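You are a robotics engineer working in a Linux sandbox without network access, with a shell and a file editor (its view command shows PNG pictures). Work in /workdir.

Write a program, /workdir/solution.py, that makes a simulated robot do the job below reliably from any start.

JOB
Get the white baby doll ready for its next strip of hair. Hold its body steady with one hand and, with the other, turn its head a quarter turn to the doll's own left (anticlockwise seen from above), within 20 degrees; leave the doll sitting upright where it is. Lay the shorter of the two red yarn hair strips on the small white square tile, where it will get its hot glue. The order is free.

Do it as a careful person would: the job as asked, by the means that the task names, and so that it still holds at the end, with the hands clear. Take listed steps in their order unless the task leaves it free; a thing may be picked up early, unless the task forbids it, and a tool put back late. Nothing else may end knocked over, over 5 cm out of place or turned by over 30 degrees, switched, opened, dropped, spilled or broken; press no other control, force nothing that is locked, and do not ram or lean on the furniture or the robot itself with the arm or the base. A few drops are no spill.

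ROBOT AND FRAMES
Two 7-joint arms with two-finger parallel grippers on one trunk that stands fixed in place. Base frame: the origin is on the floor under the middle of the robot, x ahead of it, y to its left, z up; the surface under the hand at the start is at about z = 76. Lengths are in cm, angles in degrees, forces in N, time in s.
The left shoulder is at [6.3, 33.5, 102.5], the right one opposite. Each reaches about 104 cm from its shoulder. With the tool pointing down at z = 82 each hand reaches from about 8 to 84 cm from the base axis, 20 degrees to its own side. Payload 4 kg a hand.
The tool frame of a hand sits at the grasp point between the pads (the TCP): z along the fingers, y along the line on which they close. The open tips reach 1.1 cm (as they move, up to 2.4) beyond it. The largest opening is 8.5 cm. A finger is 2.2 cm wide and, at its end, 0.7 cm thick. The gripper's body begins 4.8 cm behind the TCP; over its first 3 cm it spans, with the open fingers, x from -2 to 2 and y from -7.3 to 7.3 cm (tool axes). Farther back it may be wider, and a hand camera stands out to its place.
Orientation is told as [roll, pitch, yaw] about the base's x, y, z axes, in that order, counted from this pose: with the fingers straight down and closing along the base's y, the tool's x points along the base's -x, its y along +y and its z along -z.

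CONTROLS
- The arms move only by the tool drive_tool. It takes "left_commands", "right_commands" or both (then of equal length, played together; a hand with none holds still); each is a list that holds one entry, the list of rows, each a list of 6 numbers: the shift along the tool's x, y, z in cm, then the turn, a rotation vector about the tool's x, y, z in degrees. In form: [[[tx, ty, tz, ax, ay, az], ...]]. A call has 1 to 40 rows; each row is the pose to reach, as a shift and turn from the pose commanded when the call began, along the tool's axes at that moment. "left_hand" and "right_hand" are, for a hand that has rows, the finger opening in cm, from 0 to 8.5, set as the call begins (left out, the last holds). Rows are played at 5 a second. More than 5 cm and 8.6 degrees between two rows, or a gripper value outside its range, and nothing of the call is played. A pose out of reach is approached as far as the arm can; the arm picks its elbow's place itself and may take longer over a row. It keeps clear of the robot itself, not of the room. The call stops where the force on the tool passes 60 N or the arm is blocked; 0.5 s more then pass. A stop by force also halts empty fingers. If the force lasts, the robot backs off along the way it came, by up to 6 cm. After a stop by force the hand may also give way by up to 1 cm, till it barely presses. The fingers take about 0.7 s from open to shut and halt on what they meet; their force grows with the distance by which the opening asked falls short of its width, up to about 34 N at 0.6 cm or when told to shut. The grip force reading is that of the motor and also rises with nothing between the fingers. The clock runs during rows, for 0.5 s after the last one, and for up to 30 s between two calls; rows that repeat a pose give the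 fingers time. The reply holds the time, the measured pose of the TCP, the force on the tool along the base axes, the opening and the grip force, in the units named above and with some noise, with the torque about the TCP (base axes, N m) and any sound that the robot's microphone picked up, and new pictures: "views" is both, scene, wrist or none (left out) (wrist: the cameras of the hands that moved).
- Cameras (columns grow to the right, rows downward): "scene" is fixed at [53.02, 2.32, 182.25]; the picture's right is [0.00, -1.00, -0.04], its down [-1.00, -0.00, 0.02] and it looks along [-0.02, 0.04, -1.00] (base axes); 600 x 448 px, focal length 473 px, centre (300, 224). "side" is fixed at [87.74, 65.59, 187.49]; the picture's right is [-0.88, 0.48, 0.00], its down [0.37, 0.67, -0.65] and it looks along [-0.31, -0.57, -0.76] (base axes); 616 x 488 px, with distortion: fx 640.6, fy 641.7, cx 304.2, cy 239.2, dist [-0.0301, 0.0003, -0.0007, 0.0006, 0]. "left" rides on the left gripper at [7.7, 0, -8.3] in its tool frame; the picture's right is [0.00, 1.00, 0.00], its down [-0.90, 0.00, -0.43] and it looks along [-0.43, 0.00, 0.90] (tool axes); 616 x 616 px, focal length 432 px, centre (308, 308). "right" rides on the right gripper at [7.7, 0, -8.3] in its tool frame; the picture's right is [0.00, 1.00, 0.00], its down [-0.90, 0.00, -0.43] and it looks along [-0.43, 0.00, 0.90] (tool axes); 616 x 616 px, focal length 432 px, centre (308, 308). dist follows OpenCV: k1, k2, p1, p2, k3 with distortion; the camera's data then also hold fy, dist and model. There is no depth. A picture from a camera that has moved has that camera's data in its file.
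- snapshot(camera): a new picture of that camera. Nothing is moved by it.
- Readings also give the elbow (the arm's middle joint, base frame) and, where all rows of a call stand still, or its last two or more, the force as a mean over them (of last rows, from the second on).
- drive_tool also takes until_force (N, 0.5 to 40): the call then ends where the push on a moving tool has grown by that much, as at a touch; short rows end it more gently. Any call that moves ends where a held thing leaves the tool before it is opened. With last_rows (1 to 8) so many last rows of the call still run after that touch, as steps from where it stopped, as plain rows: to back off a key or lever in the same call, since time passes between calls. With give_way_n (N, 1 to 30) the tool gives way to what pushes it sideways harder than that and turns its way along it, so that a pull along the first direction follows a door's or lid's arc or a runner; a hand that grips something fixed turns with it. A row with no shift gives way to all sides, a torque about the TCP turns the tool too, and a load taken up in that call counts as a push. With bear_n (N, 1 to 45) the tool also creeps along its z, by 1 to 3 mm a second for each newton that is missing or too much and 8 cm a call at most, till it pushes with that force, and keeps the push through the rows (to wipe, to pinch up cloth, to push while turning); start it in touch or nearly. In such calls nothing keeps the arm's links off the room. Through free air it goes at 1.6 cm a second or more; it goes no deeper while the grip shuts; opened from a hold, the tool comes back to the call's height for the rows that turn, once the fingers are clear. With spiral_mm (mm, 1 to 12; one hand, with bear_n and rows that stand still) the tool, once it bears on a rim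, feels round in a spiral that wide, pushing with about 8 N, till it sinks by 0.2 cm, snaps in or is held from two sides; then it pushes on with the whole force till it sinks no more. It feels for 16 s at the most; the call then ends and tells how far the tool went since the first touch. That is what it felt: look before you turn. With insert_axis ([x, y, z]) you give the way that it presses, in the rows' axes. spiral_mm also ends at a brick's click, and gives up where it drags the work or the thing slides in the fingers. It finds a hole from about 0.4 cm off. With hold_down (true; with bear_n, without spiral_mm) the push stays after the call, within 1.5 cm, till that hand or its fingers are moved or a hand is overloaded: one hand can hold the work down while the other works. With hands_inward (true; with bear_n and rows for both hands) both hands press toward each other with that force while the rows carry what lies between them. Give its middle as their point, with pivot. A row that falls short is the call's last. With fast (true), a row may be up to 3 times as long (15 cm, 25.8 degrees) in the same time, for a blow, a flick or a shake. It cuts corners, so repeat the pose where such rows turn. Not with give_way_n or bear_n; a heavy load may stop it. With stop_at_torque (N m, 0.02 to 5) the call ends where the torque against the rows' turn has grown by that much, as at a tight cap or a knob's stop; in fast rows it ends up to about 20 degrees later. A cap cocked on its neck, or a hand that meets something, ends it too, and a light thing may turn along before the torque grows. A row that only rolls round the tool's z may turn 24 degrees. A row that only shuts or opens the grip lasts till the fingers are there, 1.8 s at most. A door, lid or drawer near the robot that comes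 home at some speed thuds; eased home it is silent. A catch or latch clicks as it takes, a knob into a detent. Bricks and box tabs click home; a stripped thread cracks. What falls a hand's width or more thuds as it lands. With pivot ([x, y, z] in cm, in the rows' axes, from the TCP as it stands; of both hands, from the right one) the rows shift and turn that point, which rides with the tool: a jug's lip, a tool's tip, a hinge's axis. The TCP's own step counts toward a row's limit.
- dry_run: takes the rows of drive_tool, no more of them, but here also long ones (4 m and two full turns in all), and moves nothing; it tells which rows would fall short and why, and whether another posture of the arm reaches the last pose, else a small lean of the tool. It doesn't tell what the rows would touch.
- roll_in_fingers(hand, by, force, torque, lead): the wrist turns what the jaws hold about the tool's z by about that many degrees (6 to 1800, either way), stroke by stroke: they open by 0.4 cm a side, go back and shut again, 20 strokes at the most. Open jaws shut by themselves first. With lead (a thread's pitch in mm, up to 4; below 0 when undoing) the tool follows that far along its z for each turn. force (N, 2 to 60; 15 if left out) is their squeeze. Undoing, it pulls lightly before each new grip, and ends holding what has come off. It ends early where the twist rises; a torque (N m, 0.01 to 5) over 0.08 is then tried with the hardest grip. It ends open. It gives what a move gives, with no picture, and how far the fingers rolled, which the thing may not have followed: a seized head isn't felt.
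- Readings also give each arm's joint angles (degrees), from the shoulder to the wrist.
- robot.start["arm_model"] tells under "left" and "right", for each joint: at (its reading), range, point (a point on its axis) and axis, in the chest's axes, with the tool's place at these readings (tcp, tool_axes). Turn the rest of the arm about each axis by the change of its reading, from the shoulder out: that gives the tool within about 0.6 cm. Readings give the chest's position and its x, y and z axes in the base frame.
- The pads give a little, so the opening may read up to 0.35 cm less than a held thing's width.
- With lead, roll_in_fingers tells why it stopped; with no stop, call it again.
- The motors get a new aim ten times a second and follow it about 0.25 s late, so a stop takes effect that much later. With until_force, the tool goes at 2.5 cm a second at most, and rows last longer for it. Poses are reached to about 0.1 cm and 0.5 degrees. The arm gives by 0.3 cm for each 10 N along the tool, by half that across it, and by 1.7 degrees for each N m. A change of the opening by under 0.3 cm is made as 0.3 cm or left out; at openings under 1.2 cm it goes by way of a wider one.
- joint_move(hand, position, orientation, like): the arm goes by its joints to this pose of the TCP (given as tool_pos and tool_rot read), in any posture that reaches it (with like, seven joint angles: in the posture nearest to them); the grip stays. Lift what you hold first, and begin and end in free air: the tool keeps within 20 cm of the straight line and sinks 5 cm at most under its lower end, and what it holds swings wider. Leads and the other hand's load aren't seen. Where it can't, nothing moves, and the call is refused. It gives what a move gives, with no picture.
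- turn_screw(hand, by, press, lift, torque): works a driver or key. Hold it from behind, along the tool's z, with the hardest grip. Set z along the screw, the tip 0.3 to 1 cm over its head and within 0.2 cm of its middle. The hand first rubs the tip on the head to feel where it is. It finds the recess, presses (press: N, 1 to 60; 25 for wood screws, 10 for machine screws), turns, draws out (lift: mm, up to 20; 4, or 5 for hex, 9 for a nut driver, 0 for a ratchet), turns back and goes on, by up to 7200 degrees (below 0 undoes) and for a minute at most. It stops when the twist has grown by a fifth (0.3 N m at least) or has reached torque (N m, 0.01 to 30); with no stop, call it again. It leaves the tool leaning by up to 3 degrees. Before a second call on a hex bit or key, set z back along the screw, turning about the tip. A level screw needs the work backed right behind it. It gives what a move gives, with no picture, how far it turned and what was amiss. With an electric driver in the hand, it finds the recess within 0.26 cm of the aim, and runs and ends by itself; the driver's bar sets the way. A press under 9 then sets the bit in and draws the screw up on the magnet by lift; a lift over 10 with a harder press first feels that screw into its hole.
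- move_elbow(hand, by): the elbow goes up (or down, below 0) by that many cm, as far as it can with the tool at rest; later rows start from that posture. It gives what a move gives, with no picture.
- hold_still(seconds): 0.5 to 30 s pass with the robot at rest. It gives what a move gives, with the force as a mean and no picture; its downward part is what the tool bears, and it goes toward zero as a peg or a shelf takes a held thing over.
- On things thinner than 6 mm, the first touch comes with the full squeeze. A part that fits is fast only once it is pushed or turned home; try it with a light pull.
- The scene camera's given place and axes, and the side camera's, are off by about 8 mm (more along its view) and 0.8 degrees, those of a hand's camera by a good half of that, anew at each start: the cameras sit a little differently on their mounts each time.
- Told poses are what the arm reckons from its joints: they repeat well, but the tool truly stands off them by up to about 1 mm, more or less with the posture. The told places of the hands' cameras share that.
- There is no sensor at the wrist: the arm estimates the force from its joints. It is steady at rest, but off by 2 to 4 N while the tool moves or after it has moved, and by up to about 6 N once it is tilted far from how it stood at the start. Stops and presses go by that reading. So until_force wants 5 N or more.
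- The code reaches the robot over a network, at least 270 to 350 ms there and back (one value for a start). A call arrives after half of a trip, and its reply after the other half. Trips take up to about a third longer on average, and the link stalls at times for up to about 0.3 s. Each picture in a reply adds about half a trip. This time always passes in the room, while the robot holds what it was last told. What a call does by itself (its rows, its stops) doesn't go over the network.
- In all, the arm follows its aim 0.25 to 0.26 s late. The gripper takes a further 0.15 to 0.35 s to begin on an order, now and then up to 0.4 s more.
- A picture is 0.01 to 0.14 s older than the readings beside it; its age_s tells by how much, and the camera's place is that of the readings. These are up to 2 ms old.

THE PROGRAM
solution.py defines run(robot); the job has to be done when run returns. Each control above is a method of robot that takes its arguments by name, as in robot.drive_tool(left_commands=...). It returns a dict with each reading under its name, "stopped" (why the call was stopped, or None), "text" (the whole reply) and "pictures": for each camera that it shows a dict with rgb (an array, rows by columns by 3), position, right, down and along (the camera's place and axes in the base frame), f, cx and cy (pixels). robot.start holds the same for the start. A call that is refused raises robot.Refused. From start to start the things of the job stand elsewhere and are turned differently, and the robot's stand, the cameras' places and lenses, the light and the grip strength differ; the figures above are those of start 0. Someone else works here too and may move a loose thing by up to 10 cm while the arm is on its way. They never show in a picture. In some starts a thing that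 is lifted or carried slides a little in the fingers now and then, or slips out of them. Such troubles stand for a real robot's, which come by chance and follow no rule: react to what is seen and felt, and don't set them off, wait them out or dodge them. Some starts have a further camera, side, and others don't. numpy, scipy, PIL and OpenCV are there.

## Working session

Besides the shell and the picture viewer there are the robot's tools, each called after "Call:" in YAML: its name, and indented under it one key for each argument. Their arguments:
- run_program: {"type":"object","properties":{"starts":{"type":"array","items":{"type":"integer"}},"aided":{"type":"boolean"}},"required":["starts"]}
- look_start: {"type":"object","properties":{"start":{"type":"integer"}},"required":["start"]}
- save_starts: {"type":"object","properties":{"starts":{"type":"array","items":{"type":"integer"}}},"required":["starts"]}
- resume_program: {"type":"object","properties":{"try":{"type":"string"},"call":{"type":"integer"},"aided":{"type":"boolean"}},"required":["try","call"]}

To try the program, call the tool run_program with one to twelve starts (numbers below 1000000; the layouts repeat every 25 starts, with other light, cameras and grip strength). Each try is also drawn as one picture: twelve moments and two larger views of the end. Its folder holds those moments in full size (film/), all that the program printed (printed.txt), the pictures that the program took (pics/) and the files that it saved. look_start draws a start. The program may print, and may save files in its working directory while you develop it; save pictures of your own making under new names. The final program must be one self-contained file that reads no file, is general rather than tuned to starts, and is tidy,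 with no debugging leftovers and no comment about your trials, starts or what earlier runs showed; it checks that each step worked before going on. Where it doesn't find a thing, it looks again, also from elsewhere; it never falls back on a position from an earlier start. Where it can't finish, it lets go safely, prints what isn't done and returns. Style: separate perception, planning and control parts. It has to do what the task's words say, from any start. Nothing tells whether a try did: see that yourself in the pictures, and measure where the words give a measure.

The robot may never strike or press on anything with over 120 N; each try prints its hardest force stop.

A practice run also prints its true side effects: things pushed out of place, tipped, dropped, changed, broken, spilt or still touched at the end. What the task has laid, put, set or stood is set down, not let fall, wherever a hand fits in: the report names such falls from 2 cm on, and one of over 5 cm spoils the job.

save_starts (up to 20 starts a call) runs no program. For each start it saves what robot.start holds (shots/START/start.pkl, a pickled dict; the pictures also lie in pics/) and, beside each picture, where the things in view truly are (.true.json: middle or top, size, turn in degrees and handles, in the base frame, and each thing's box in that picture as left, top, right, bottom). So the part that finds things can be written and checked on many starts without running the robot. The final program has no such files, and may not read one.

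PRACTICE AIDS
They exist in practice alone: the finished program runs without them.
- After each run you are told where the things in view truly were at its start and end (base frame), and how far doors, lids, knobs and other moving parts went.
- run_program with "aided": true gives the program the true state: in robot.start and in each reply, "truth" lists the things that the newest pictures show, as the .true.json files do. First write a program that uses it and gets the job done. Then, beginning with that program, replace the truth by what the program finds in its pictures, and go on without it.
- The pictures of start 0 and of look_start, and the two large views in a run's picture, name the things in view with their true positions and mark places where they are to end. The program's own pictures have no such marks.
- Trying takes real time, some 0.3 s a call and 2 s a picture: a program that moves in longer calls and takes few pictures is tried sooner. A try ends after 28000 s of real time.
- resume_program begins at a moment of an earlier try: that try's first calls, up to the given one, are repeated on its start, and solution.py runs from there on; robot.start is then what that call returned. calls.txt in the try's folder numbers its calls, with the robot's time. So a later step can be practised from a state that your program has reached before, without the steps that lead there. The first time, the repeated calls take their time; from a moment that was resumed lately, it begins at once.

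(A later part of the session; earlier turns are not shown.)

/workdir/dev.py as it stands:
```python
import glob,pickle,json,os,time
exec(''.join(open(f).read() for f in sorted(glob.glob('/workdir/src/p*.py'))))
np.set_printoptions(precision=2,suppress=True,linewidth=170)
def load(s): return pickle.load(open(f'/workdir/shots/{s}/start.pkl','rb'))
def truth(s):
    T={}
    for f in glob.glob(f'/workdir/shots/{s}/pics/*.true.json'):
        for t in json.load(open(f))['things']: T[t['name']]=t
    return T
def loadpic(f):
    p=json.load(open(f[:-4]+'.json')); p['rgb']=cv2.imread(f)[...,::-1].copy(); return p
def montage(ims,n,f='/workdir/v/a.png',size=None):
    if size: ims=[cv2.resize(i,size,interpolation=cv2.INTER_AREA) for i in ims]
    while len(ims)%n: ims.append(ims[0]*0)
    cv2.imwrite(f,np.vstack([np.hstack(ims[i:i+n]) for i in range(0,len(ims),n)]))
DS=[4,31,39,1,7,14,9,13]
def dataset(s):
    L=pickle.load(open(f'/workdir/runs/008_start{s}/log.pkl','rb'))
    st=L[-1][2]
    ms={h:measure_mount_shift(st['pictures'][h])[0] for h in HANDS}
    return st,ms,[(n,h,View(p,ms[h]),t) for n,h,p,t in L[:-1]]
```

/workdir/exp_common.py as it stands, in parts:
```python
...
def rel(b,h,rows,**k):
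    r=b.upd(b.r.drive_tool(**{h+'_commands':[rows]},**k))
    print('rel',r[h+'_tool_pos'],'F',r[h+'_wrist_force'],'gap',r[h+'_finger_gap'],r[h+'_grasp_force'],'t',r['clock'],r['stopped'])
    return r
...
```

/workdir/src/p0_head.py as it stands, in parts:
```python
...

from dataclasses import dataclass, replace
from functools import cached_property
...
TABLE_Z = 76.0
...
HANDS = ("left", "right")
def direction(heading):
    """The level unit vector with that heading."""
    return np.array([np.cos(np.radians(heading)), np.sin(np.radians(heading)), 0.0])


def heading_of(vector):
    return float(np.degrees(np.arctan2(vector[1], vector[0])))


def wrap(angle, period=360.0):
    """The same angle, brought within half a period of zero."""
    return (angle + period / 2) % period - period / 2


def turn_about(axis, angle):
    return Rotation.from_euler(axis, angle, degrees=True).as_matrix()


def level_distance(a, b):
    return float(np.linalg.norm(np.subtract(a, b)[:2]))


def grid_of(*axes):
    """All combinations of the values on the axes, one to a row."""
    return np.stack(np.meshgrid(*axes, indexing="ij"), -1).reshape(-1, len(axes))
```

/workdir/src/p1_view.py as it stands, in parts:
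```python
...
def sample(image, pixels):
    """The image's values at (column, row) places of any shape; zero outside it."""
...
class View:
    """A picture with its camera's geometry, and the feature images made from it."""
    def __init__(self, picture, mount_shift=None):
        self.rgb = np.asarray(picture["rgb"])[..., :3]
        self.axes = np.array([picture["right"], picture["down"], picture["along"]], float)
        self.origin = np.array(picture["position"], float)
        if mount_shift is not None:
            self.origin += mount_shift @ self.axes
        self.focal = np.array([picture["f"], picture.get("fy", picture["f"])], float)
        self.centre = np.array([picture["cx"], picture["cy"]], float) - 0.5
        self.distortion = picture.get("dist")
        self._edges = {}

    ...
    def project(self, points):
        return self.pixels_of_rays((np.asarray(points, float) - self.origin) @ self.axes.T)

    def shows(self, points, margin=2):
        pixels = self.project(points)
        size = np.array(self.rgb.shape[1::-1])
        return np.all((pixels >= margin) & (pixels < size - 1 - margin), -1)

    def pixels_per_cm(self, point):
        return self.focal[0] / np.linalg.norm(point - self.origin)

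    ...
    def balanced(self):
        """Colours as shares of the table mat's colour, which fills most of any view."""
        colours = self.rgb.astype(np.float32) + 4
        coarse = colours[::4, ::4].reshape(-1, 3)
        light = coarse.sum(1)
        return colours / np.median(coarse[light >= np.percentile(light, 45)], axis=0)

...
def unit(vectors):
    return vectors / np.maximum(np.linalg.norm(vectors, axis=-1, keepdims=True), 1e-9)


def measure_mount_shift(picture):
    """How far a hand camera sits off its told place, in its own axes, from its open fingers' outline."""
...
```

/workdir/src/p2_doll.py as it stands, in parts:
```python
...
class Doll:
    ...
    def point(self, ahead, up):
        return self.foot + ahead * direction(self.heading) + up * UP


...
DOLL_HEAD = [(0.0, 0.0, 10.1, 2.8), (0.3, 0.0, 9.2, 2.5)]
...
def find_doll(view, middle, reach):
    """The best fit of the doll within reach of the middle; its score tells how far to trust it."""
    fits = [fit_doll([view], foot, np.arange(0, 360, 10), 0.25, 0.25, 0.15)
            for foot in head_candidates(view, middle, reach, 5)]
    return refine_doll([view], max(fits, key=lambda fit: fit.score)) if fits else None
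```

View /workdir/v/a.png

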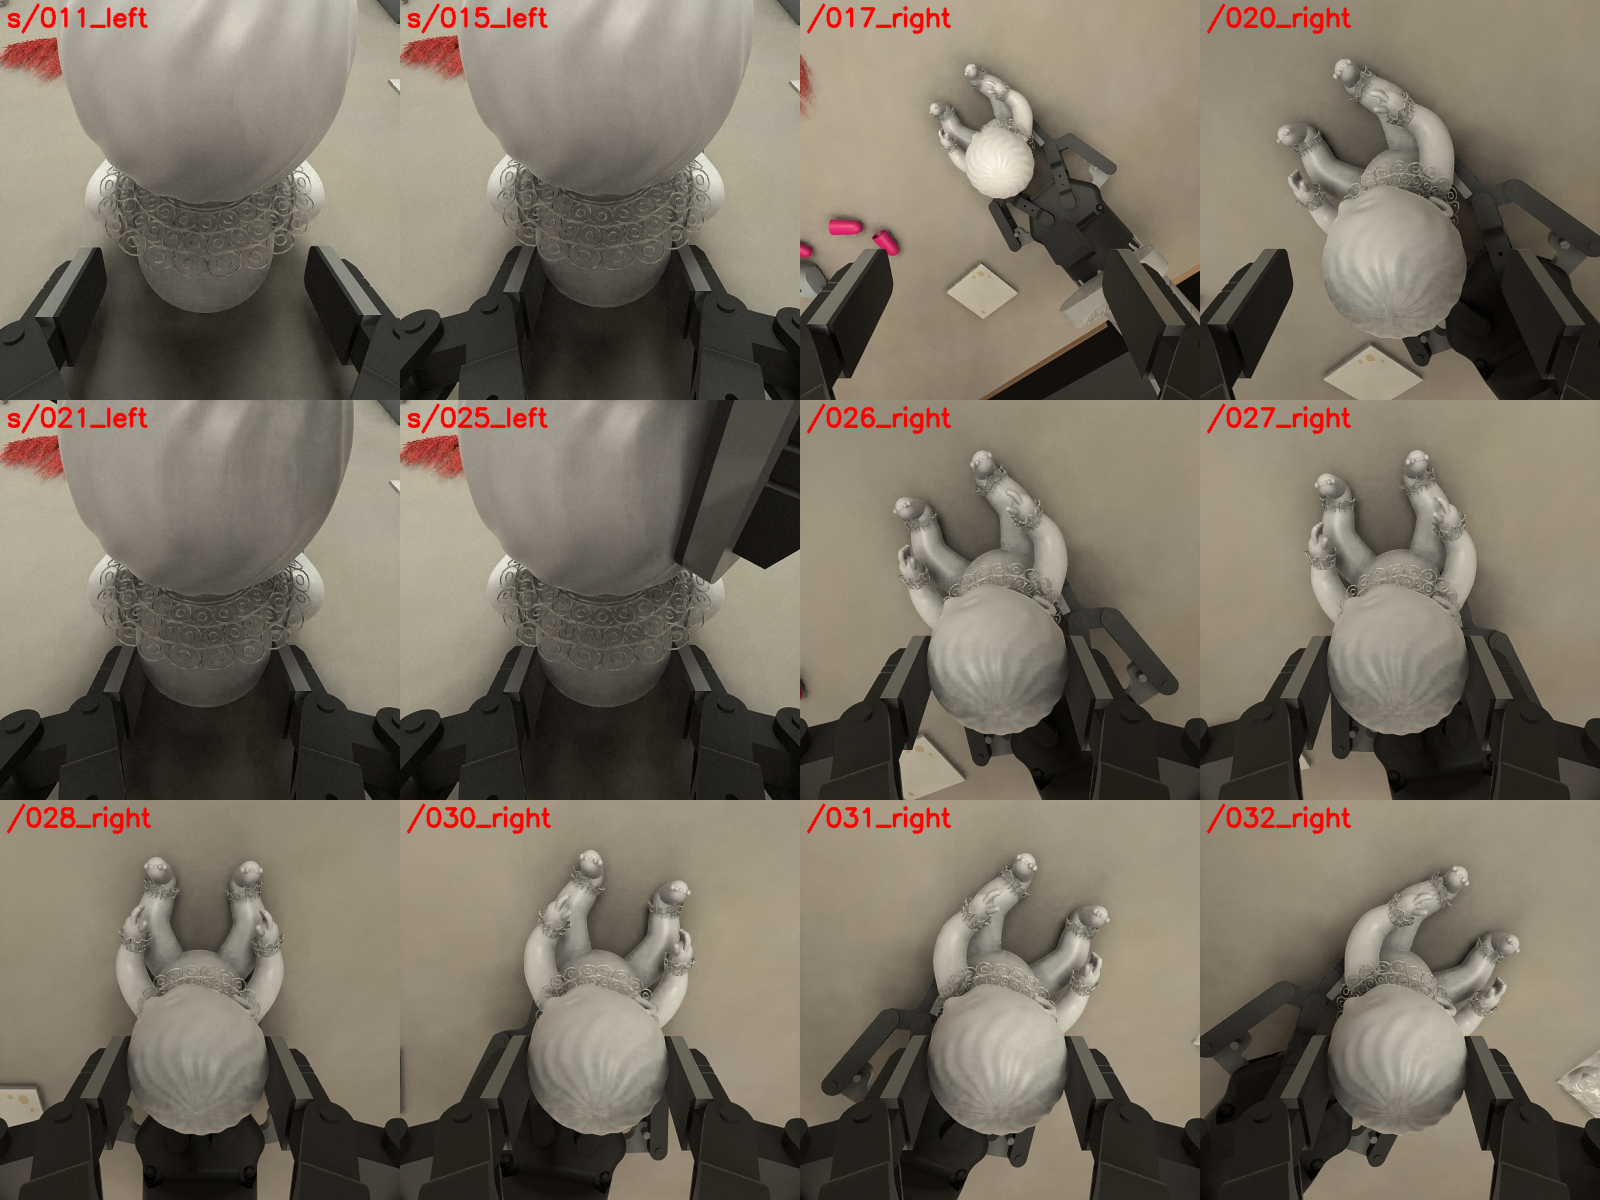

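```bash
cd /workdir; python3 - <<'E'
s=open('src/p1_view.py').read()
s=s.replace('''        self.origin = np.array(picture["position"], float)
        if mount_shift is not None:
''','''        self.origin = np.array(picture["position"], float)
        self.on_hand = mount_shift is not None
        if self.on_hand:
''')
s=s.replace('''    def pixels_per_cm(self, point):''','''    def shows_clearly(self, points):
        """Which points are in the picture and not where a hand camera sees its own open fingers."""
        across, down = np.moveaxis((self.project(points) - self.centre) / self.focal, -1, 0)
        return self.shows(points) & ~(self.on_hand & (down > 0.1) & (np.abs(across) > 0.27))

    def pixels_per_cm(self, point):''')
open('src/p1_view.py','w').write(s)
E
cat >> src/p2_doll.py <<'E'


def head_relief(view, doll):
    """The fine shading of the head, by height (rows) and by each degree of heading, and where it is seen."""
    _, _, height, radius = DOLL_HEAD[0]
    rise, around = np.radians(np.meshgrid(np.arange(-15, 66, 2.5), np.arange(360), indexing="ij"))
    normals = np.dstack([np.cos(rise) * np.cos(around), np.cos(rise) * np.sin(around), np.sin(rise)])
    points = doll.point(0, height) + radius * normals
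    seen = view.shows(points) & ((normals * unit(view.origin - points)).sum(2) > 0.2)
    light = np.log(sample(cv2.GaussianBlur(view.balanced.mean(2), (0, 0), 1.2), view.project(points)) + 0.1)

    def smooth(values, width):
        return ndimage.gaussian_filter1d(values, width, axis=1, mode="wrap")

    relief = (light - smooth(light * seen, 6) / np.maximum(smooth(seen * 1.0, 6), 1e-6)) * seen
    return np.tanh(relief / (2 * np.median(np.abs(relief[seen])) + 1e-3)), seen


def measure_head_turn(before, after):
    """The anticlockwise angle between two reliefs of the head, and how alike they are at it."""
    (first, first_seen), (second, second_seen) = before, after
    angles = np.arange(-45, 136)
    likeness = []
    for angle in angles:
        turned, shared = np.roll(first, angle, 1), np.roll(first_seen, angle, 1) & second_seen
        size = np.sqrt((turned[shared] ** 2).sum() * (second[shared] ** 2).sum())
        likeness.append((turned * second)[shared].sum() / max(size, 1e-6))
    return float(angles[np.argmax(likeness)]), float(max(likeness))
E
cat > src/p3_flat.py <<'E'


# --- The tile and the strips -------------------------------------------------

TILE_SIDE = 7.5
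TILE_TOP = TABLE_Z + 0.6


@dataclass(frozen=True)
class Tile:
    middle: np.ndarray  # of its top face
    heading: float  # of one of its edges
    score: float

    def covers(self, points):
        offsets = (np.asarray(points) - self.middle) @ turn_about("z", self.heading)
        return np.all(np.abs(offsets[..., :2]) <= TILE_SIDE / 2, -1)


@dataclass(frozen=True)
class Strip:
    cells: np.ndarray  # the points of the table that it covers
    area: float
    whole: bool  # no part of it is out of sight

    @cached_property
    def middle(self):
        return self.cells.mean(0)

    @cached_property
    def heading(self):
        """The heading of its long axis."""
        return heading_of(np.linalg.eigh(np.cov(self.cells[:, :2].T))[1][:, 1])

    def extent(self, heading):
        return float(np.ptp(self.cells @ direction(heading)))

    @property
    def length(self):
        return self.extent(self.heading)


def level_cells(middle, reach, step, height):
    """A level square grid of points; its rows run along x and its columns along y."""
    axis = np.arange(-reach, reach + step / 2, step)
    return grid_of(middle[0] + axis, middle[1] + axis, [height]).reshape(len(axis), len(axis), 3)


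def round_patch(radius):
    offsets = np.arange(-int(radius), int(radius) + 1)
    return (np.hypot(*np.meshgrid(offsets, offsets)) <= radius).astype(np.uint8)


def fit_tile(view, middle, reach, step, headings):
    """The best fit of a light square's outline; parts under yarn or out of sight are left out."""
    cells = level_cells(middle, reach + TILE_SIDE, step, TILE_TOP)
    pixels = view.project(cells)
    yarn = cv2.dilate(sample(view.redness, pixels), round_patch(0.5 / step)) > 0.3
    usable = (view.shows_clearly(cells) & ~yarn).astype(np.float32)
    shade = np.log(sample(cv2.GaussianBlur(view.balanced.mean(2), (0, 0), 0.8), pixels) + 0.1)
    slopes = np.array(np.gradient(ndimage.gaussian_filter(shade, 0.8), step))
    slopes *= usable / np.sqrt((slopes ** 2).sum(0) + (0.03 / step) ** 2)
    axis = np.arange(-int(0.8 * TILE_SIDE / step), int(0.8 * TILE_SIDE / step) + 1) * step
    offsets = grid_of(axis, axis, [0.0]).reshape(len(axis), len(axis), 3)
    in_reach = np.abs(cells - cells.mean((0, 1))).max(2) <= reach
    best = None
    for heading in headings:
        sides = []
        for outward in heading + np.arange(0, 360, 90):
            out, along = offsets @ direction(outward), offsets @ direction(outward + 90)
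            edge = np.maximum(1 - np.abs(out - TILE_SIDE / 2) / step, 0) * (np.abs(along) < 0.45 * TILE_SIDE)
            edge /= edge.sum()
            inward = -np.tensordot(direction(outward)[:2], slopes, 1).astype(np.float32)
            sides.append([cv2.filter2D(image, -1, edge, borderType=cv2.BORDER_CONSTANT) for image in (inward, usable)])
        support, seen = np.swapaxes(sides, 0, 1)
        weakest = ((support + 0.1) / (seen + 0.2)).min(0)
        scores = np.where(in_reach, (support.sum(0) / np.maximum(seen.sum(0), 2.0) + weakest) / 2, -1)
        if best is None or scores.max() > best.score:
            best = Tile(cells.reshape(-1, 3)[np.argmax(scores)], float(wrap(heading, 90)), float(scores.max()))
    return best


def find_tile(view, middle, reach):
    """The best fit of the tile within reach of the middle; its score tells how far to trust it."""
    tile = fit_tile(view, middle, reach, 0.3, np.arange(0, 90, 6))
    return fit_tile(view, tile.middle, 0.6, 0.12, tile.heading + np.arange(-4, 5, 2))


def find_red_patches(view, middle, reach, height=TABLE_Z + 0.2):
    """The patches of red, as if they lay at that height, that are large and broad enough for a strip."""
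    step = 0.2
    cells = level_cells(middle, reach, step, height)
    clear = view.shows_clearly(cells)
    red = ndimage.gaussian_filter(sample(view.redness, view.project(cells)) * clear, 0.3 / step) > 0.3
    red = cv2.morphologyEx(red.astype(np.uint8), cv2.MORPH_CLOSE, round_patch(0.7 / step))
    red = cv2.morphologyEx(red, cv2.MORPH_OPEN, round_patch(0.6 / step))
    inside = ndimage.binary_erosion(clear, iterations=3)
    labels, count = ndimage.label(red)
    patches = [labels == label for label in range(1, count + 1)]
    return [Strip(cells[patch], patch.sum() * step ** 2, bool(inside[patch].all()))
            for patch in patches if patch.sum() * step ** 2 >= 10]


def lying_strips(left_patches, right_patches):
    """The patches that look the same from both sides, as only flat things do; the shortest first."""
    strips = []
    for left, right in itertools.product(left_patches, right_patches):
        alike = (level_distance(left.middle, right.middle) < 4 and abs(np.log(left.area / right.area)) < 0.5
                 and abs(wrap(left.heading - right.heading, 180)) < 25)
        known = any(level_distance(left.middle, strip.middle) < 6 for strip in strips)
        if alike and not known and (left.whole or right.whole):
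            strips.append(max(left, right, key=lambda patch: (patch.whole, patch.length)))
    return sorted(strips, key=lambda strip: strip.length)
E
sed -i 's/^from dataclasses/import itertools\nfrom dataclasses/' src/p0_head.py
cat > t7.py <<'E'
from dev import *
for s in range(40):
    d=load(s); T=truth(s); c=np.array(T['drip tile']['centre']); out=[]
    t0=time.time()
    for cam,p in d['pictures'].items():
        v=View(p,measure_mount_shift(p)[0] if cam in HANDS else None)
        r=find_tile(v,np.array([58,0]),42)
        out.append(cam[:2]+('*' if v.shows_clearly(c) else ' ')+('%5.1f %5.1f %4d %.2f'%(r.middle[0]-c[0],r.middle[1]-c[1],r.heading,r.score) if r else ' '*21))
    print('%2d'%s,' | '.join(out),round(time.time()-t0,1))
E
python3 t7.py
```

```text
 0 sc* -0.1   0.5    0 0.88 | ri*  0.6   0.2    0 0.74 | le*  0.0   0.0    0 0.92 | si*  1.1   0.0    0 0.87 3.0
 1 sc* -0.4   0.2    0 0.90 | ri* -0.4   0.2    0 0.92 | le*  0.0   0.0    0 0.92 | si* -0.6  -0.9    0 0.92 3.0
 2 sc*  0.8  -0.3    0 0.90 | ri*  0.1  -0.1    0 0.74 | le* -0.2   0.3    0 0.91 | si*  0.4   0.6    0 0.89 3.0
 3 sc* -0.3  -0.3    0 0.90 | ri* -0.4  -0.0    0 0.92 | le*  0.2  -0.2    0 0.93 | si*  0.8   1.0    0 0.84 3.1
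 4 sc* -1.0   1.4    0 0.90 | ri* -0.3  -0.5    0 0.90 | le* 53.2  27.7  -30 0.46 | si*  0.6   1.3    0 0.88 3.0
 5 sc* -0.2   0.3    0 0.89 | ri*  0.2  -0.1    0 0.74 | le* -0.7  -0.1    0 0.91 | si*  0.1  -0.3    0 0.89 3.1
 6 sc* -0.4  -0.6    0 0.90 | ri   0.2  -0.2    0 0.71 | le* -0.4  -0.0    0 0.91 | si*  1.1   1.3    0 0.86 3.3
 7 sc*  0.9   0.7    0 0.91 | ri* -0.0  -0.5    0 0.90 | le* -0.9  -0.1    0 0.91 | si* -1.5  -1.1    0 0.89 3.2
 8 sc* -0.8  -0.3    0 0.56 | ri* -0.4  -0.1    0 0.92 | le*  0.2   0.0    0 0.91 | si* -0.2   1.1    0 0.86 3.0
 9 sc*  2.7  -0.7    0 0.90 | ri*  0.0   0.1    0 0.92 | le*  0.2   0.1    0 0.92 | si* -1.3  -0.5    0 0.90 3.0
10 sc*  0.0  -0.7    2 0.88 | ri* -0.4   0.1    0 0.91 | le* -0.4  -0.1   -2 0.91 | si* -0.7  -0.2    0 0.89 3.0
11 sc*  0.5  -0.4    0 0.90 | ri*  0.2   0.1    0 0.92 | le* -0.1  -0.4    0 0.92 | si* -1.5  -1.0    0 0.88 3.1
12 sc*  1.7  -0.1    0 0.87 | ri* -0.2  -0.1    0 0.91 | le*  0.2   0.2    0 0.90 | si* -1.7  -0.3    0 0.85 3.1
13 sc*  2.0   0.5    0 0.90 | ri*  0.1  -0.2    0 0.90 | le*  0.1   0.4    0 0.91 | si*  0.7   0.5    0 0.89 3.1
14 sc* -0.8  -0.9   -2 0.88 | ri*  0.2  -0.0    0 0.92 | le*  0.1  -0.2    0 0.74 | si* -1.1  -0.3    0 0.87 3.0
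15 sc* -1.5   0.7    0 0.89 | ri*  0.2  -0.2    0 0.92 | le* -0.3   0.2    0 0.91 | si*  0.0   0.7    0 0.85 3.1
16 sc* -1.4   0.8    0 0.88 | ri* -0.2  -0.4    0 0.91 | le*  0.1   0.0    0 0.91 | si*  0.1  -0.3    0 0.87 3.1
17 sc*  1.1  -0.1    0 0.91 | ri*  0.5   0.4    0 0.92 | le*  0.0   0.1    0 0.93 | si* -1.2  -0.2    0 0.91 3.1
18 sc*  0.3   2.5    0 0.86 | ri* -0.4  -0.4    0 0.91 | le*  0.3   0.1    0 0.92 | si*  1.1   0.4    0 0.85 3.1
19 sc* -0.5  -1.2    0 0.87 | ri*  0.2   0.0    0 0.92 | le* -0.1   0.2    0 0.92 | si*  0.5   0.2    0 0.85 3.0
20 sc*  0.2   0.9    0 0.89 | ri* -0.1   0.3    0 0.92 | le*  0.2   0.4    0 0.92 | si*  0.3  -0.8    0 0.87 3.0
21 sc* -0.7  -0.4    0 0.89 | ri*  0.2   0.2    0 0.93 | le*  0.2   0.2    0 0.92 | si*  0.8  -0.5    0 0.85 2.9
22 sc* -0.1  -1.6    0 0.87 | ri* -0.4  -0.4    0 0.74 | le*  0.0   0.2    0 0.90 | si*  0.0   0.8    0 0.89 2.9
23 sc* -0.9   1.0    0 0.85 | ri*  0.5   0.1    0 0.92 | le* -0.1  -0.0    0 0.92 | si*  0.9   0.4    0 0.88 2.8
24 sc* -1.1   0.7    0 0.86 | ri* -0.7  -0.2    0 0.73 | le* -0.2   0.1    0 0.91 | si* -0.7  -0.6    0 0.88 2.7
25 sc* -0.7  -1.2   -2 0.88 | ri* -0.3   0.2    0 0.91 | le*  0.2   0.0    0 0.92 | si* -0.1  -0.9    0 0.88 2.7
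26 sc* -1.2  -0.1    2 0.91 | ri* -0.1   0.3    2 0.93 | le* -0.1  -0.1    0 0.91 | si*  0.8   0.3    0 0.90 2.7
27 sc* -0.7   0.9    0 0.84 | ri* -0.2  -0.3    0 0.92 | le* -0.2   0.0    0 0.92 | si*  0.1   0.2    0 0.90 2.8
28 sc*  0.2  -0.6    0 0.90 | ri* -0.1  -0.3    0 0.91 | le*  0.2   0.1    0 0.92 | si* -0.4  -0.3    0 0.89 2.8
29 sc*  0.3  -0.2    0 0.87 | ri* -0.1  -0.4    0 0.92 | le*  0.2   0.1    0 0.91 | si* -0.7  -1.0    0 0.86 2.7
30 sc* -1.9   1.2    0 0.90 | ri*  0.5   0.0    0 0.93 | le*  0.1   0.2    0 0.92 | si*  0.7  -0.3    0 0.85 2.7
31 sc* -0.1  -0.3    0 0.90 | ri* -0.4  -0.0    0 0.91 | le*  0.1  -0.2    0 0.90 | si* -0.4   0.4    0 0.88 2.7
32 sc*  0.4   2.5    0 0.88 | ri  -0.0   0.1    0 0.69 | le*  0.3  -0.1    0 0.92 | si*  0.3  -1.7    0 0.88 2.6
33 sc* -0.7  -0.4    0 0.88 | ri   0.1  -0.3    0 0.73 | le* -0.2  -0.0    0 0.92 | si* -1.1  -0.4    0 0.87 2.6
34 sc* -0.1  -0.7    0 0.88 | ri*  0.0  -0.2    0 0.92 | le* -0.1  -0.1    0 0.92 | si*  0.5  -0.7    0 0.89 2.6
35 sc*  1.5  -0.1    0 0.90 | ri* -0.3  -0.2    0 0.92 | le*  0.0  -0.4    0 0.92 | si*  0.0   0.4    0 0.84 2.7
36 sc*  0.9  -0.2    0 0.91 | ri*  0.0  -0.1    0 0.92 | le* -0.1  -0.2    0 0.91 | si*  0.6   0.5    0 0.89 2.7
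37 sc*  0.2  -1.2    0 0.88 | ri* -0.4  -0.4   -2 0.86 | le* -0.4  -0.0    2 0.91 | si* -0.1  -1.2    0 0.84 2.8
38 sc* -1.9   1.1    0 0.90 | ri*  0.4  -0.2    0 0.92 | le* -0.2  -0.4    0 0.91 | si*  1.3  -0.5    0 0.84 2.8
39 sc*  0.2   1.3   -2 0.88 | ri  19.9 -14.3  -44 0.52 | le* -0.2  -0.2    0 0.87 | si*  1.1   0.0   -2 0.88 2.6
```

```bash
cd /workdir; cat > t8.py <<'E'
from dev import *
for s in DS:
    st,ms,L=dataset(s)
    T={k['name']:k for k in st['truth']}
    c=np.array(T['drip tile']['centre']); S=np.array(T['yarn hair strip']['centre'])
    r=find_tile(L[10][2],c+[3,3,0],14); print(s,'tile',r.middle-c,r.heading,round(r.score,2))
    for i in (7,8):
        print('   ',' | '.join('%s A%.0f L%.1f W%.1f h%.0f %s'%((p.middle-S)[:2],p.area,p.length,p.extent(p.heading+90),wrap(p.heading-90,180),'W' if p.whole else '') for p in find_red_patches(L[i][2],[75,0],50)))
d=load(0); ms={h:measure_mount_shift(d['pictures'][h])[0] for h in HANDS}
V=lambda n: View(loadpic(f'runs/005_start0/pics/{n}.png'),ms[n.split('_')[-1]])
doll=Doll(np.array([59.15,-9.95,76]),0,1)
R={n:head_relief(V(n+'_right'),doll) for n in ('017','020','026','027','028','030','031','032','039')}
for n in R: print(n,measure_head_turn(R['020'],R[n]))
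montage([cv2.resize(((R[n][0][::-1]*100+128)).astype(np.uint8),None,fx=3,fy=3) for n in ('017','020','032','039')],1)
E
python3 t8.py
```

```text
4 tile [-0.08 -0.08  0.3 ] 0.0 0.76
    [0.52 0.3 ] A53 L10.6 W6.8 h-18 W | [ 28.53 -15.37] A79 L19.2 W7.3 h-1 W | [ 37.81 -39.87] A93 L15.8 W7.6 h65 
    [0.38 0.29] A52 L10.5 W6.6 h-19 W
31 tile [-0.08 -0.14  0.3 ] 0.0 0.8
    [0.29 0.15] A53 L10.5 W6.8 h-19 W | [ 28.16 -15.2 ] A77 L18.8 W7.0 h-0 W | [ 38.31 -40.37] A112 L18.7 W8.4 h61  | [44.69 36.47] A32 L8.3 W4.3 h-58 W
    [0.31 0.19] A53 L10.6 W6.7 h-18 W
39 tile [ 0.04 -0.02  0.3 ] 0.0 0.84
    [0.44 0.11] A54 L10.6 W6.8 h-18 W | [ 28.59 -15.2 ] A78 L19.2 W7.0 h0 W | [ 38.02 -39.81] A97 L16.4 W8.8 h68  | [44.81 36.7 ] A32 L8.2 W4.3 h-58 W
    [0.43 0.19] A53 L10.5 W6.7 h-18 W
1 tile [0.16 0.16 0.3 ] 0.0 0.89
    [0.54 0.4 ] A55 L10.7 W6.8 h-17 W | [ 28.52 -15.  ] A79 L19.0 W7.3 h-1 W | [ 37.94 -39.9 ] A106 L16.6 W8.5 h61  | [43.58 36.34] A10 L4.5 W2.9 h-6 
    [0.46 0.36] A54 L10.5 W6.8 h-18 W
7 tile [ 0.16 -0.14  0.3 ] 2.0 0.86
    [0.74 0.37] A55 L10.6 W6.8 h-17 W | [ 29.45 -14.99] A84 L19.6 W7.4 h0 W | [ 36.52 -39.35] A59 L11.1 W8.2 h22 
    [0.59 0.37] A54 L10.6 W6.8 h-17 W
14 tile [0.04 0.04 0.3 ] 0.0 0.88
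    [0.46 0.37] A54 L10.5 W7.0 h-19 W | [ 28.4  -15.04] A77 L19.0 W7.1 h-1 W | [ 37.67 -39.59] A100 L16.9 W8.8 h67  | [45.77 37.17] A33 L8.5 W4.2 h-58 
    [0.43 0.37] A53 L10.6 W6.8 h-17 W
9 tile [0.04 0.04 0.3 ] 0.0 0.89
    [0.25 0.28] A53 L10.5 W6.8 h-17 W | [ 28.04 -14.99] A78 L19.2 W7.0 h-0 W | [ 37.87 -40.16] A113 L17.3 W8.7 h58  | [43.05 35.9 ] A17 L5.9 W4.3 h-24 
    [0.35 0.28] A54 L10.6 W6.8 h-17 W
13 tile [ 0.04 -0.08  0.3 ] 0.0 0.9
    [0.49 0.07] A54 L10.5 W6.8 h-19 W | [ 28.28 -15.67] A78 L19.0 W7.1 h-1 W | [ 38.19 -40.67] A102 L18.9 W7.8 h63  | [45.76 36.26] A32 L8.6 W4.2 h-57 
    [0.47 0.2 ] A54 L10.6 W6.8 h-18 W
017 (59.0, 0.11084385933561904)
020 (0.0, 1.0)
026 (13.0, 0.6105940926421985)
027 (27.0, 0.566179554168972)
028 (22.0, 0.4959534636558436)
030 (37.0, 0.4649651057196385)
031 (54.0, 0.42342050079719)
032 (67.0, 0.39555971256440725)
039 (-43.0, 0.23811594747454903)
```

```bash
cd /workdir; cp v/a.png v/rel.png; python3 - <<'E'
from dev import *
fs=['runs/005_start0/pics/%s.png'%n for n in('034_left','044_left','039_right')]
a=np.hstack([cv2.resize(cv2.imread(f),(500,500)) for f in fs]); b=cv2.imread('v/rel.png'); b=cv2.resize(b,(1500,int(b.shape[0]*1500/b.shape[1])))
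cv2.imwrite('v/a.png',np.vstack([a,b]))
E
```

```text
(no output)
```

View /workdir/v/a.png

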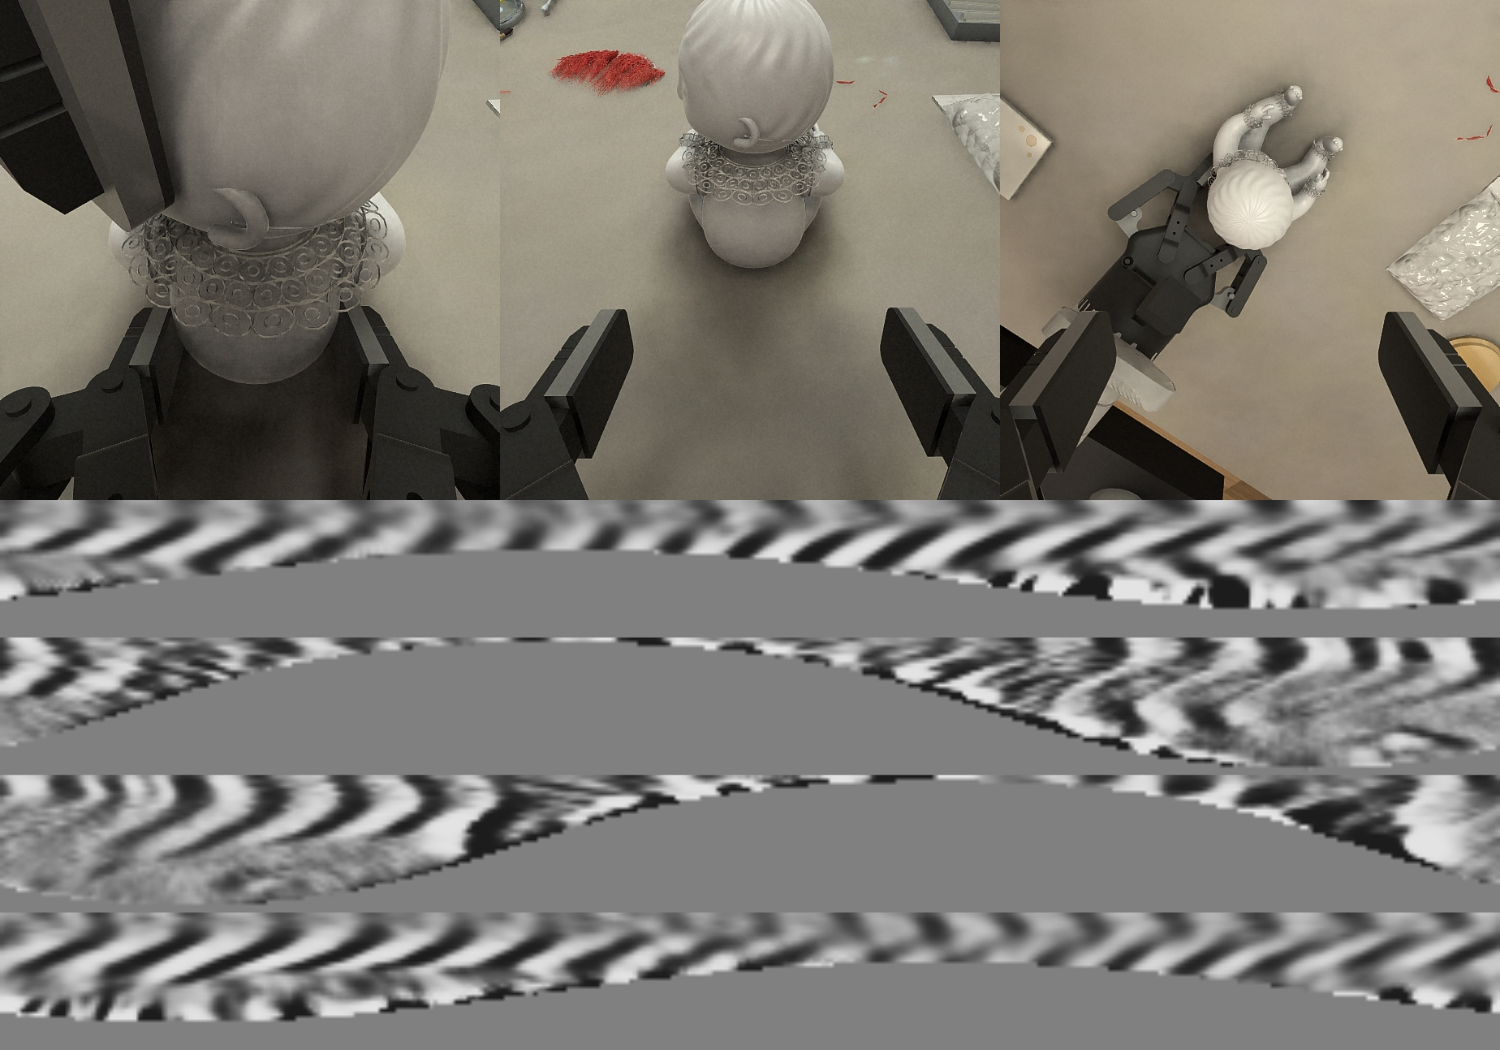

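```bash
cd /workdir; cat > t9.py <<'E'
from dev import *
d=load(0); ms={h:measure_mount_shift(d['pictures'][h])[0] for h in HANDS}
V=lambda n: View(loadpic(f'runs/005_start0/pics/{n}.png'),ms[n.split('_')[-1]])
def ray(v,p): return unit(np.r_[(np.array(p)-v.centre)/v.focal,1]@v.axes)
A=np.zeros((3,3));b=np.zeros(3)
for n,p in (('044_left',(304,164)),('034_left',(299,269))):
    v=V(n); r=ray(v,p); M=np.eye(3)-np.outer(r,r); A+=M; b+=M@v.origin; print(v.origin,r)
print(np.linalg.solve(A,b))
v=V('044_left'); doll=find_doll(v,[59,-10],3); print(doll)
ims=[]
def band(v,doll):
    z,a=np.meshgrid(np.arange(11,7,-0.05),doll.heading+180+np.arange(-70,71),indexing='ij')
    P=doll.foot+np.dstack([2.7*np.cos(np.radians(a)),2.7*np.sin(np.radians(a)),z])
    return cv2.resize(sample(v.rgb[...,::-1].copy(),v.project(P)),None,fx=3,fy=3)
ims=[band(v,doll),band(V('034_left'),Doll(np.array([59.15,-9.95,76]),0,1))]
for s in (4,39,31,1):
    st,ms,L=dataset(s); v=L[6][2]; c={k['name']:k for k in L[6][3]}['doll head']['centre']; ims.append(band(v,find_doll(v,c,3)))
montage(ims,3)
E
python3 t9.py
```

```text
[46.   -9.72 92.38] [ 0.83  0.01 -0.56]
[53.2  -9.77 88.86] [ 0.68  0.02 -0.74]
[56.49 -9.64 85.27]
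Doll(foot=array([59.15, -9.95, 76.  ]), heading=4.0, score=0.2879844577034559)
```

View /workdir/v/a.png

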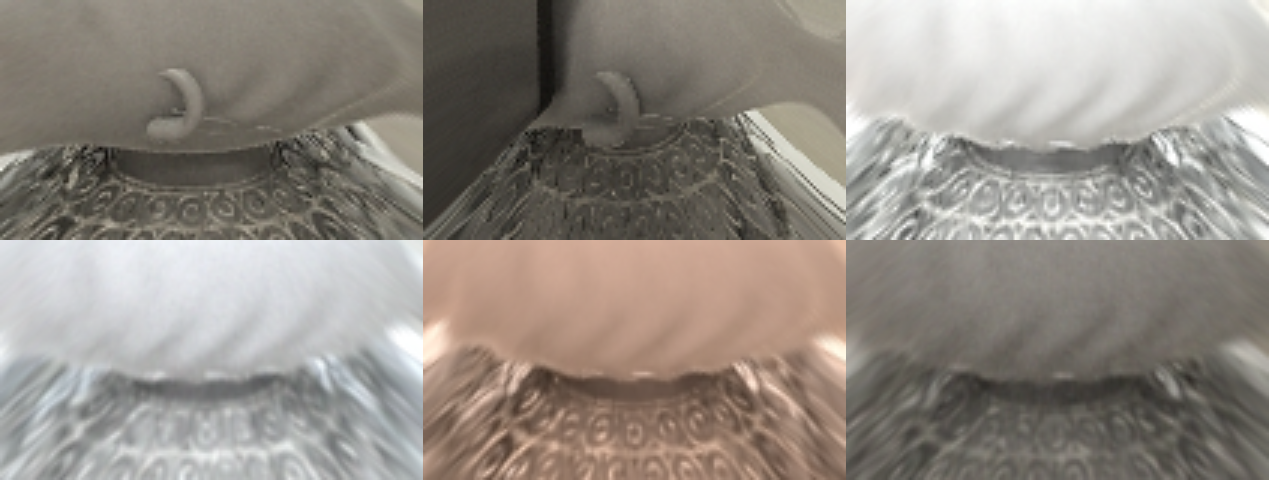

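```bash
cd /workdir; python3 - <<'E'
from dev import *
d=load(0)
for k,v in d['arm_model']['left'].items(): print(k,v)
print([k for k in d if k not in('pictures','arm_model')])
P=np.array([[*load(s)['left_tool_pos'],*load(s)['right_tool_pos'],*load(s)['chest position']] for s in range(40)])
print(P.min(0),P.max(0),np.linalg.norm(P[:,:3]-P[:,3:6],axis=1).min())
for s in (0,39):
  for h in HANDS:
    m=load(s)['arm_model'][h]; p=np.array(m['point']); print(h,p[1],np.linalg.norm(p[3]-p[1]),np.linalg.norm(p[5]-p[3]),np.linalg.norm(p[5]-m['tcp']))
E
grep -n "rel \|gap" runs/007_start0/printed.txt | cut -c1-200 | tail -22
```

```text
at [31.87, 2.84, 0.71, 76.58, -0.05, 100.59, 148.82]
range [[-175.0, 175.0], [-126.0, 126.0], [-175.0, 175.0], [2.0, 145.0], [-175.0, 175.0], [-117.0, 117.0], [-175.0, 175.0]]
point [[6.0, 33.0, -12.84], [6.28, 33.46, 0.0], [7.5, 33.45, 21.01], [8.06, 32.35, 42.02], [25.26, 21.2, 45.85], [34.16, 15.8, 47.8], [34.15, 15.78, 31.05]]
axis [[0.0, 0.0, -1.0], [0.528, 0.8492, 0.0], [0.042, -0.0261, 0.9988], [0.5175, 0.8557, 0.0006], [0.8411, -0.5088, 0.1837], [0.5176, 0.8556, -0.0002], [-0.0001, -0.0002, -1.0]]
slides [False, False, False, False, False, False, False]
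tcp [34.15, 15.78, 16.85]
tool_axes [[-1.0, -0.0001, 0.0001], [-0.0001, 1.0, -0.0002], [-0.0001, -0.0002, -1.0]]
['stopped', 'text', 'clock', 'left_tool_pos', 'left_tool_rot', 'left_wrist_force', 'left_moment', 'left_finger_gap', 'left_grasp_force', 'left_joint angles', 'left_elbow', 'right_tool_pos', 'right_tool_rot', 'right_wrist_force', 'right_moment', 'right_finger_gap', 'right_grasp_force', 'right_joint angles', 'right_elbow', 'chest position', 'chest axes']
[ 32.67   3.66 108.94  31.82 -35.26 109.04  -0.01  -0.02 102.47] [ 54.23  24.83 120.67  43.66  -8.82 121.77   0.02   0.02 102.5 ] 24.908354020288055
left [ 6.28 33.46  0.  ] 42.072329386426894 31.440752217464514 30.95000807754337
right [  5.73 -33.47   0.  ] 42.083108250223155 31.441343800798336 30.95005977377103
left [ 6.29 33.45  0.  ] 42.07705907023446 31.449868044238283 30.950008077543373
right [  6.49 -32.77   0.  ] 42.07760568283324 31.439659667369177 30.950006462034867
1:left -> [72.3  6.7 95. ] err 0.04 0.2 q [25.3, 46.9, 2.3, 56.2, 5.5, 58.2, 158.9] F [1.6, -2.2, -0.6] gap 8.53 0.0 t 3.1 None
2:left -> [80.8  6.7 79.4] err 0.09 0.1 q [22.2, 68.3, 2.6, 39.2, 4.0, 53.4, 161.6] F [1.3, -2.4, -0.5] gap 2.16 0.1 t 5.4 None
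3:rel [80.93, 6.68, 78.82] F [1.4, -2.6, 2.3] gap 2.16 0.0 t 8.1 stopped in row 7 (left hand): the force on the tool changed by as much as was asked; the commanded pose now lies on the row's line, as 
4:rel [81.32, 6.58, 78.77] F [-0.3, -1.2, 8.5] gap 0.28 4.2 t 15.4 None
6:left -> [81.3  4.6 83.8] err 0.82 0.2 q [23.5, 68.8, 2.3, 31.5, 4.7, 60.8, 160.6] F [1.4, -1.6, -0.7] gap 0.24 3.3 t 17.9 None
8:left -> [78.3  3.6 90.8] err 0.10 0.3 q [25.0, 61.1, 1.8, 34.2, 5.4, 66.0, 159.4] F [2.4, -0.6, 0.0] gap 0.24 3.8 t 20.6 None
10:left -> [41.3  3.9 90.1] err 0.07 0.1 q [11.1, 23.2, -34.8, 117.0, 28.0, 25.7, 160.2] F [0.9, -1.4, 1.7] gap 0.2 33.5 t 25.6 None
12:left -> [41.6  4.3 86.6] err 0.07 0.0 q [15.1, 26.6, -28.8, 119.8, 33.4, 19.1, 155.8] F [0.9, 0.4, -0.1] gap 0.2 33.6 t 28.3 None
14:left -> [44.5  7.1 83.6] err 0.03 0.1 q [10.0, 31.5, -28.1, 120.1, 40.7, 15.1, 154.9] F [1.7, -0.9, 0.1] gap 0.2 33.8 t 30.6 None
16:left -> [46.8  9.5 79.6] err 0.02 0.1 q [8.6, 37.1, -23.5, 120.1, 51.6, 9.3, 149.5] F [-0.8, -1.6, 1.5] gap 0.2 33.6 t 33.2 None
18:rel [46.76, 9.45, 79.67] F [-0.8, -1.3, 0.6] gap 2.48 0.1 t 36.1 None
20:left -> [45.   8.  88.3] err 0.08 0.1 q [-3.1, 29.4, -44.0, 116.5, 38.6, 26.1, 158.8] F [-0.3, -1.0, 0.4] gap 2.48 0.1 t 38.5 None
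```

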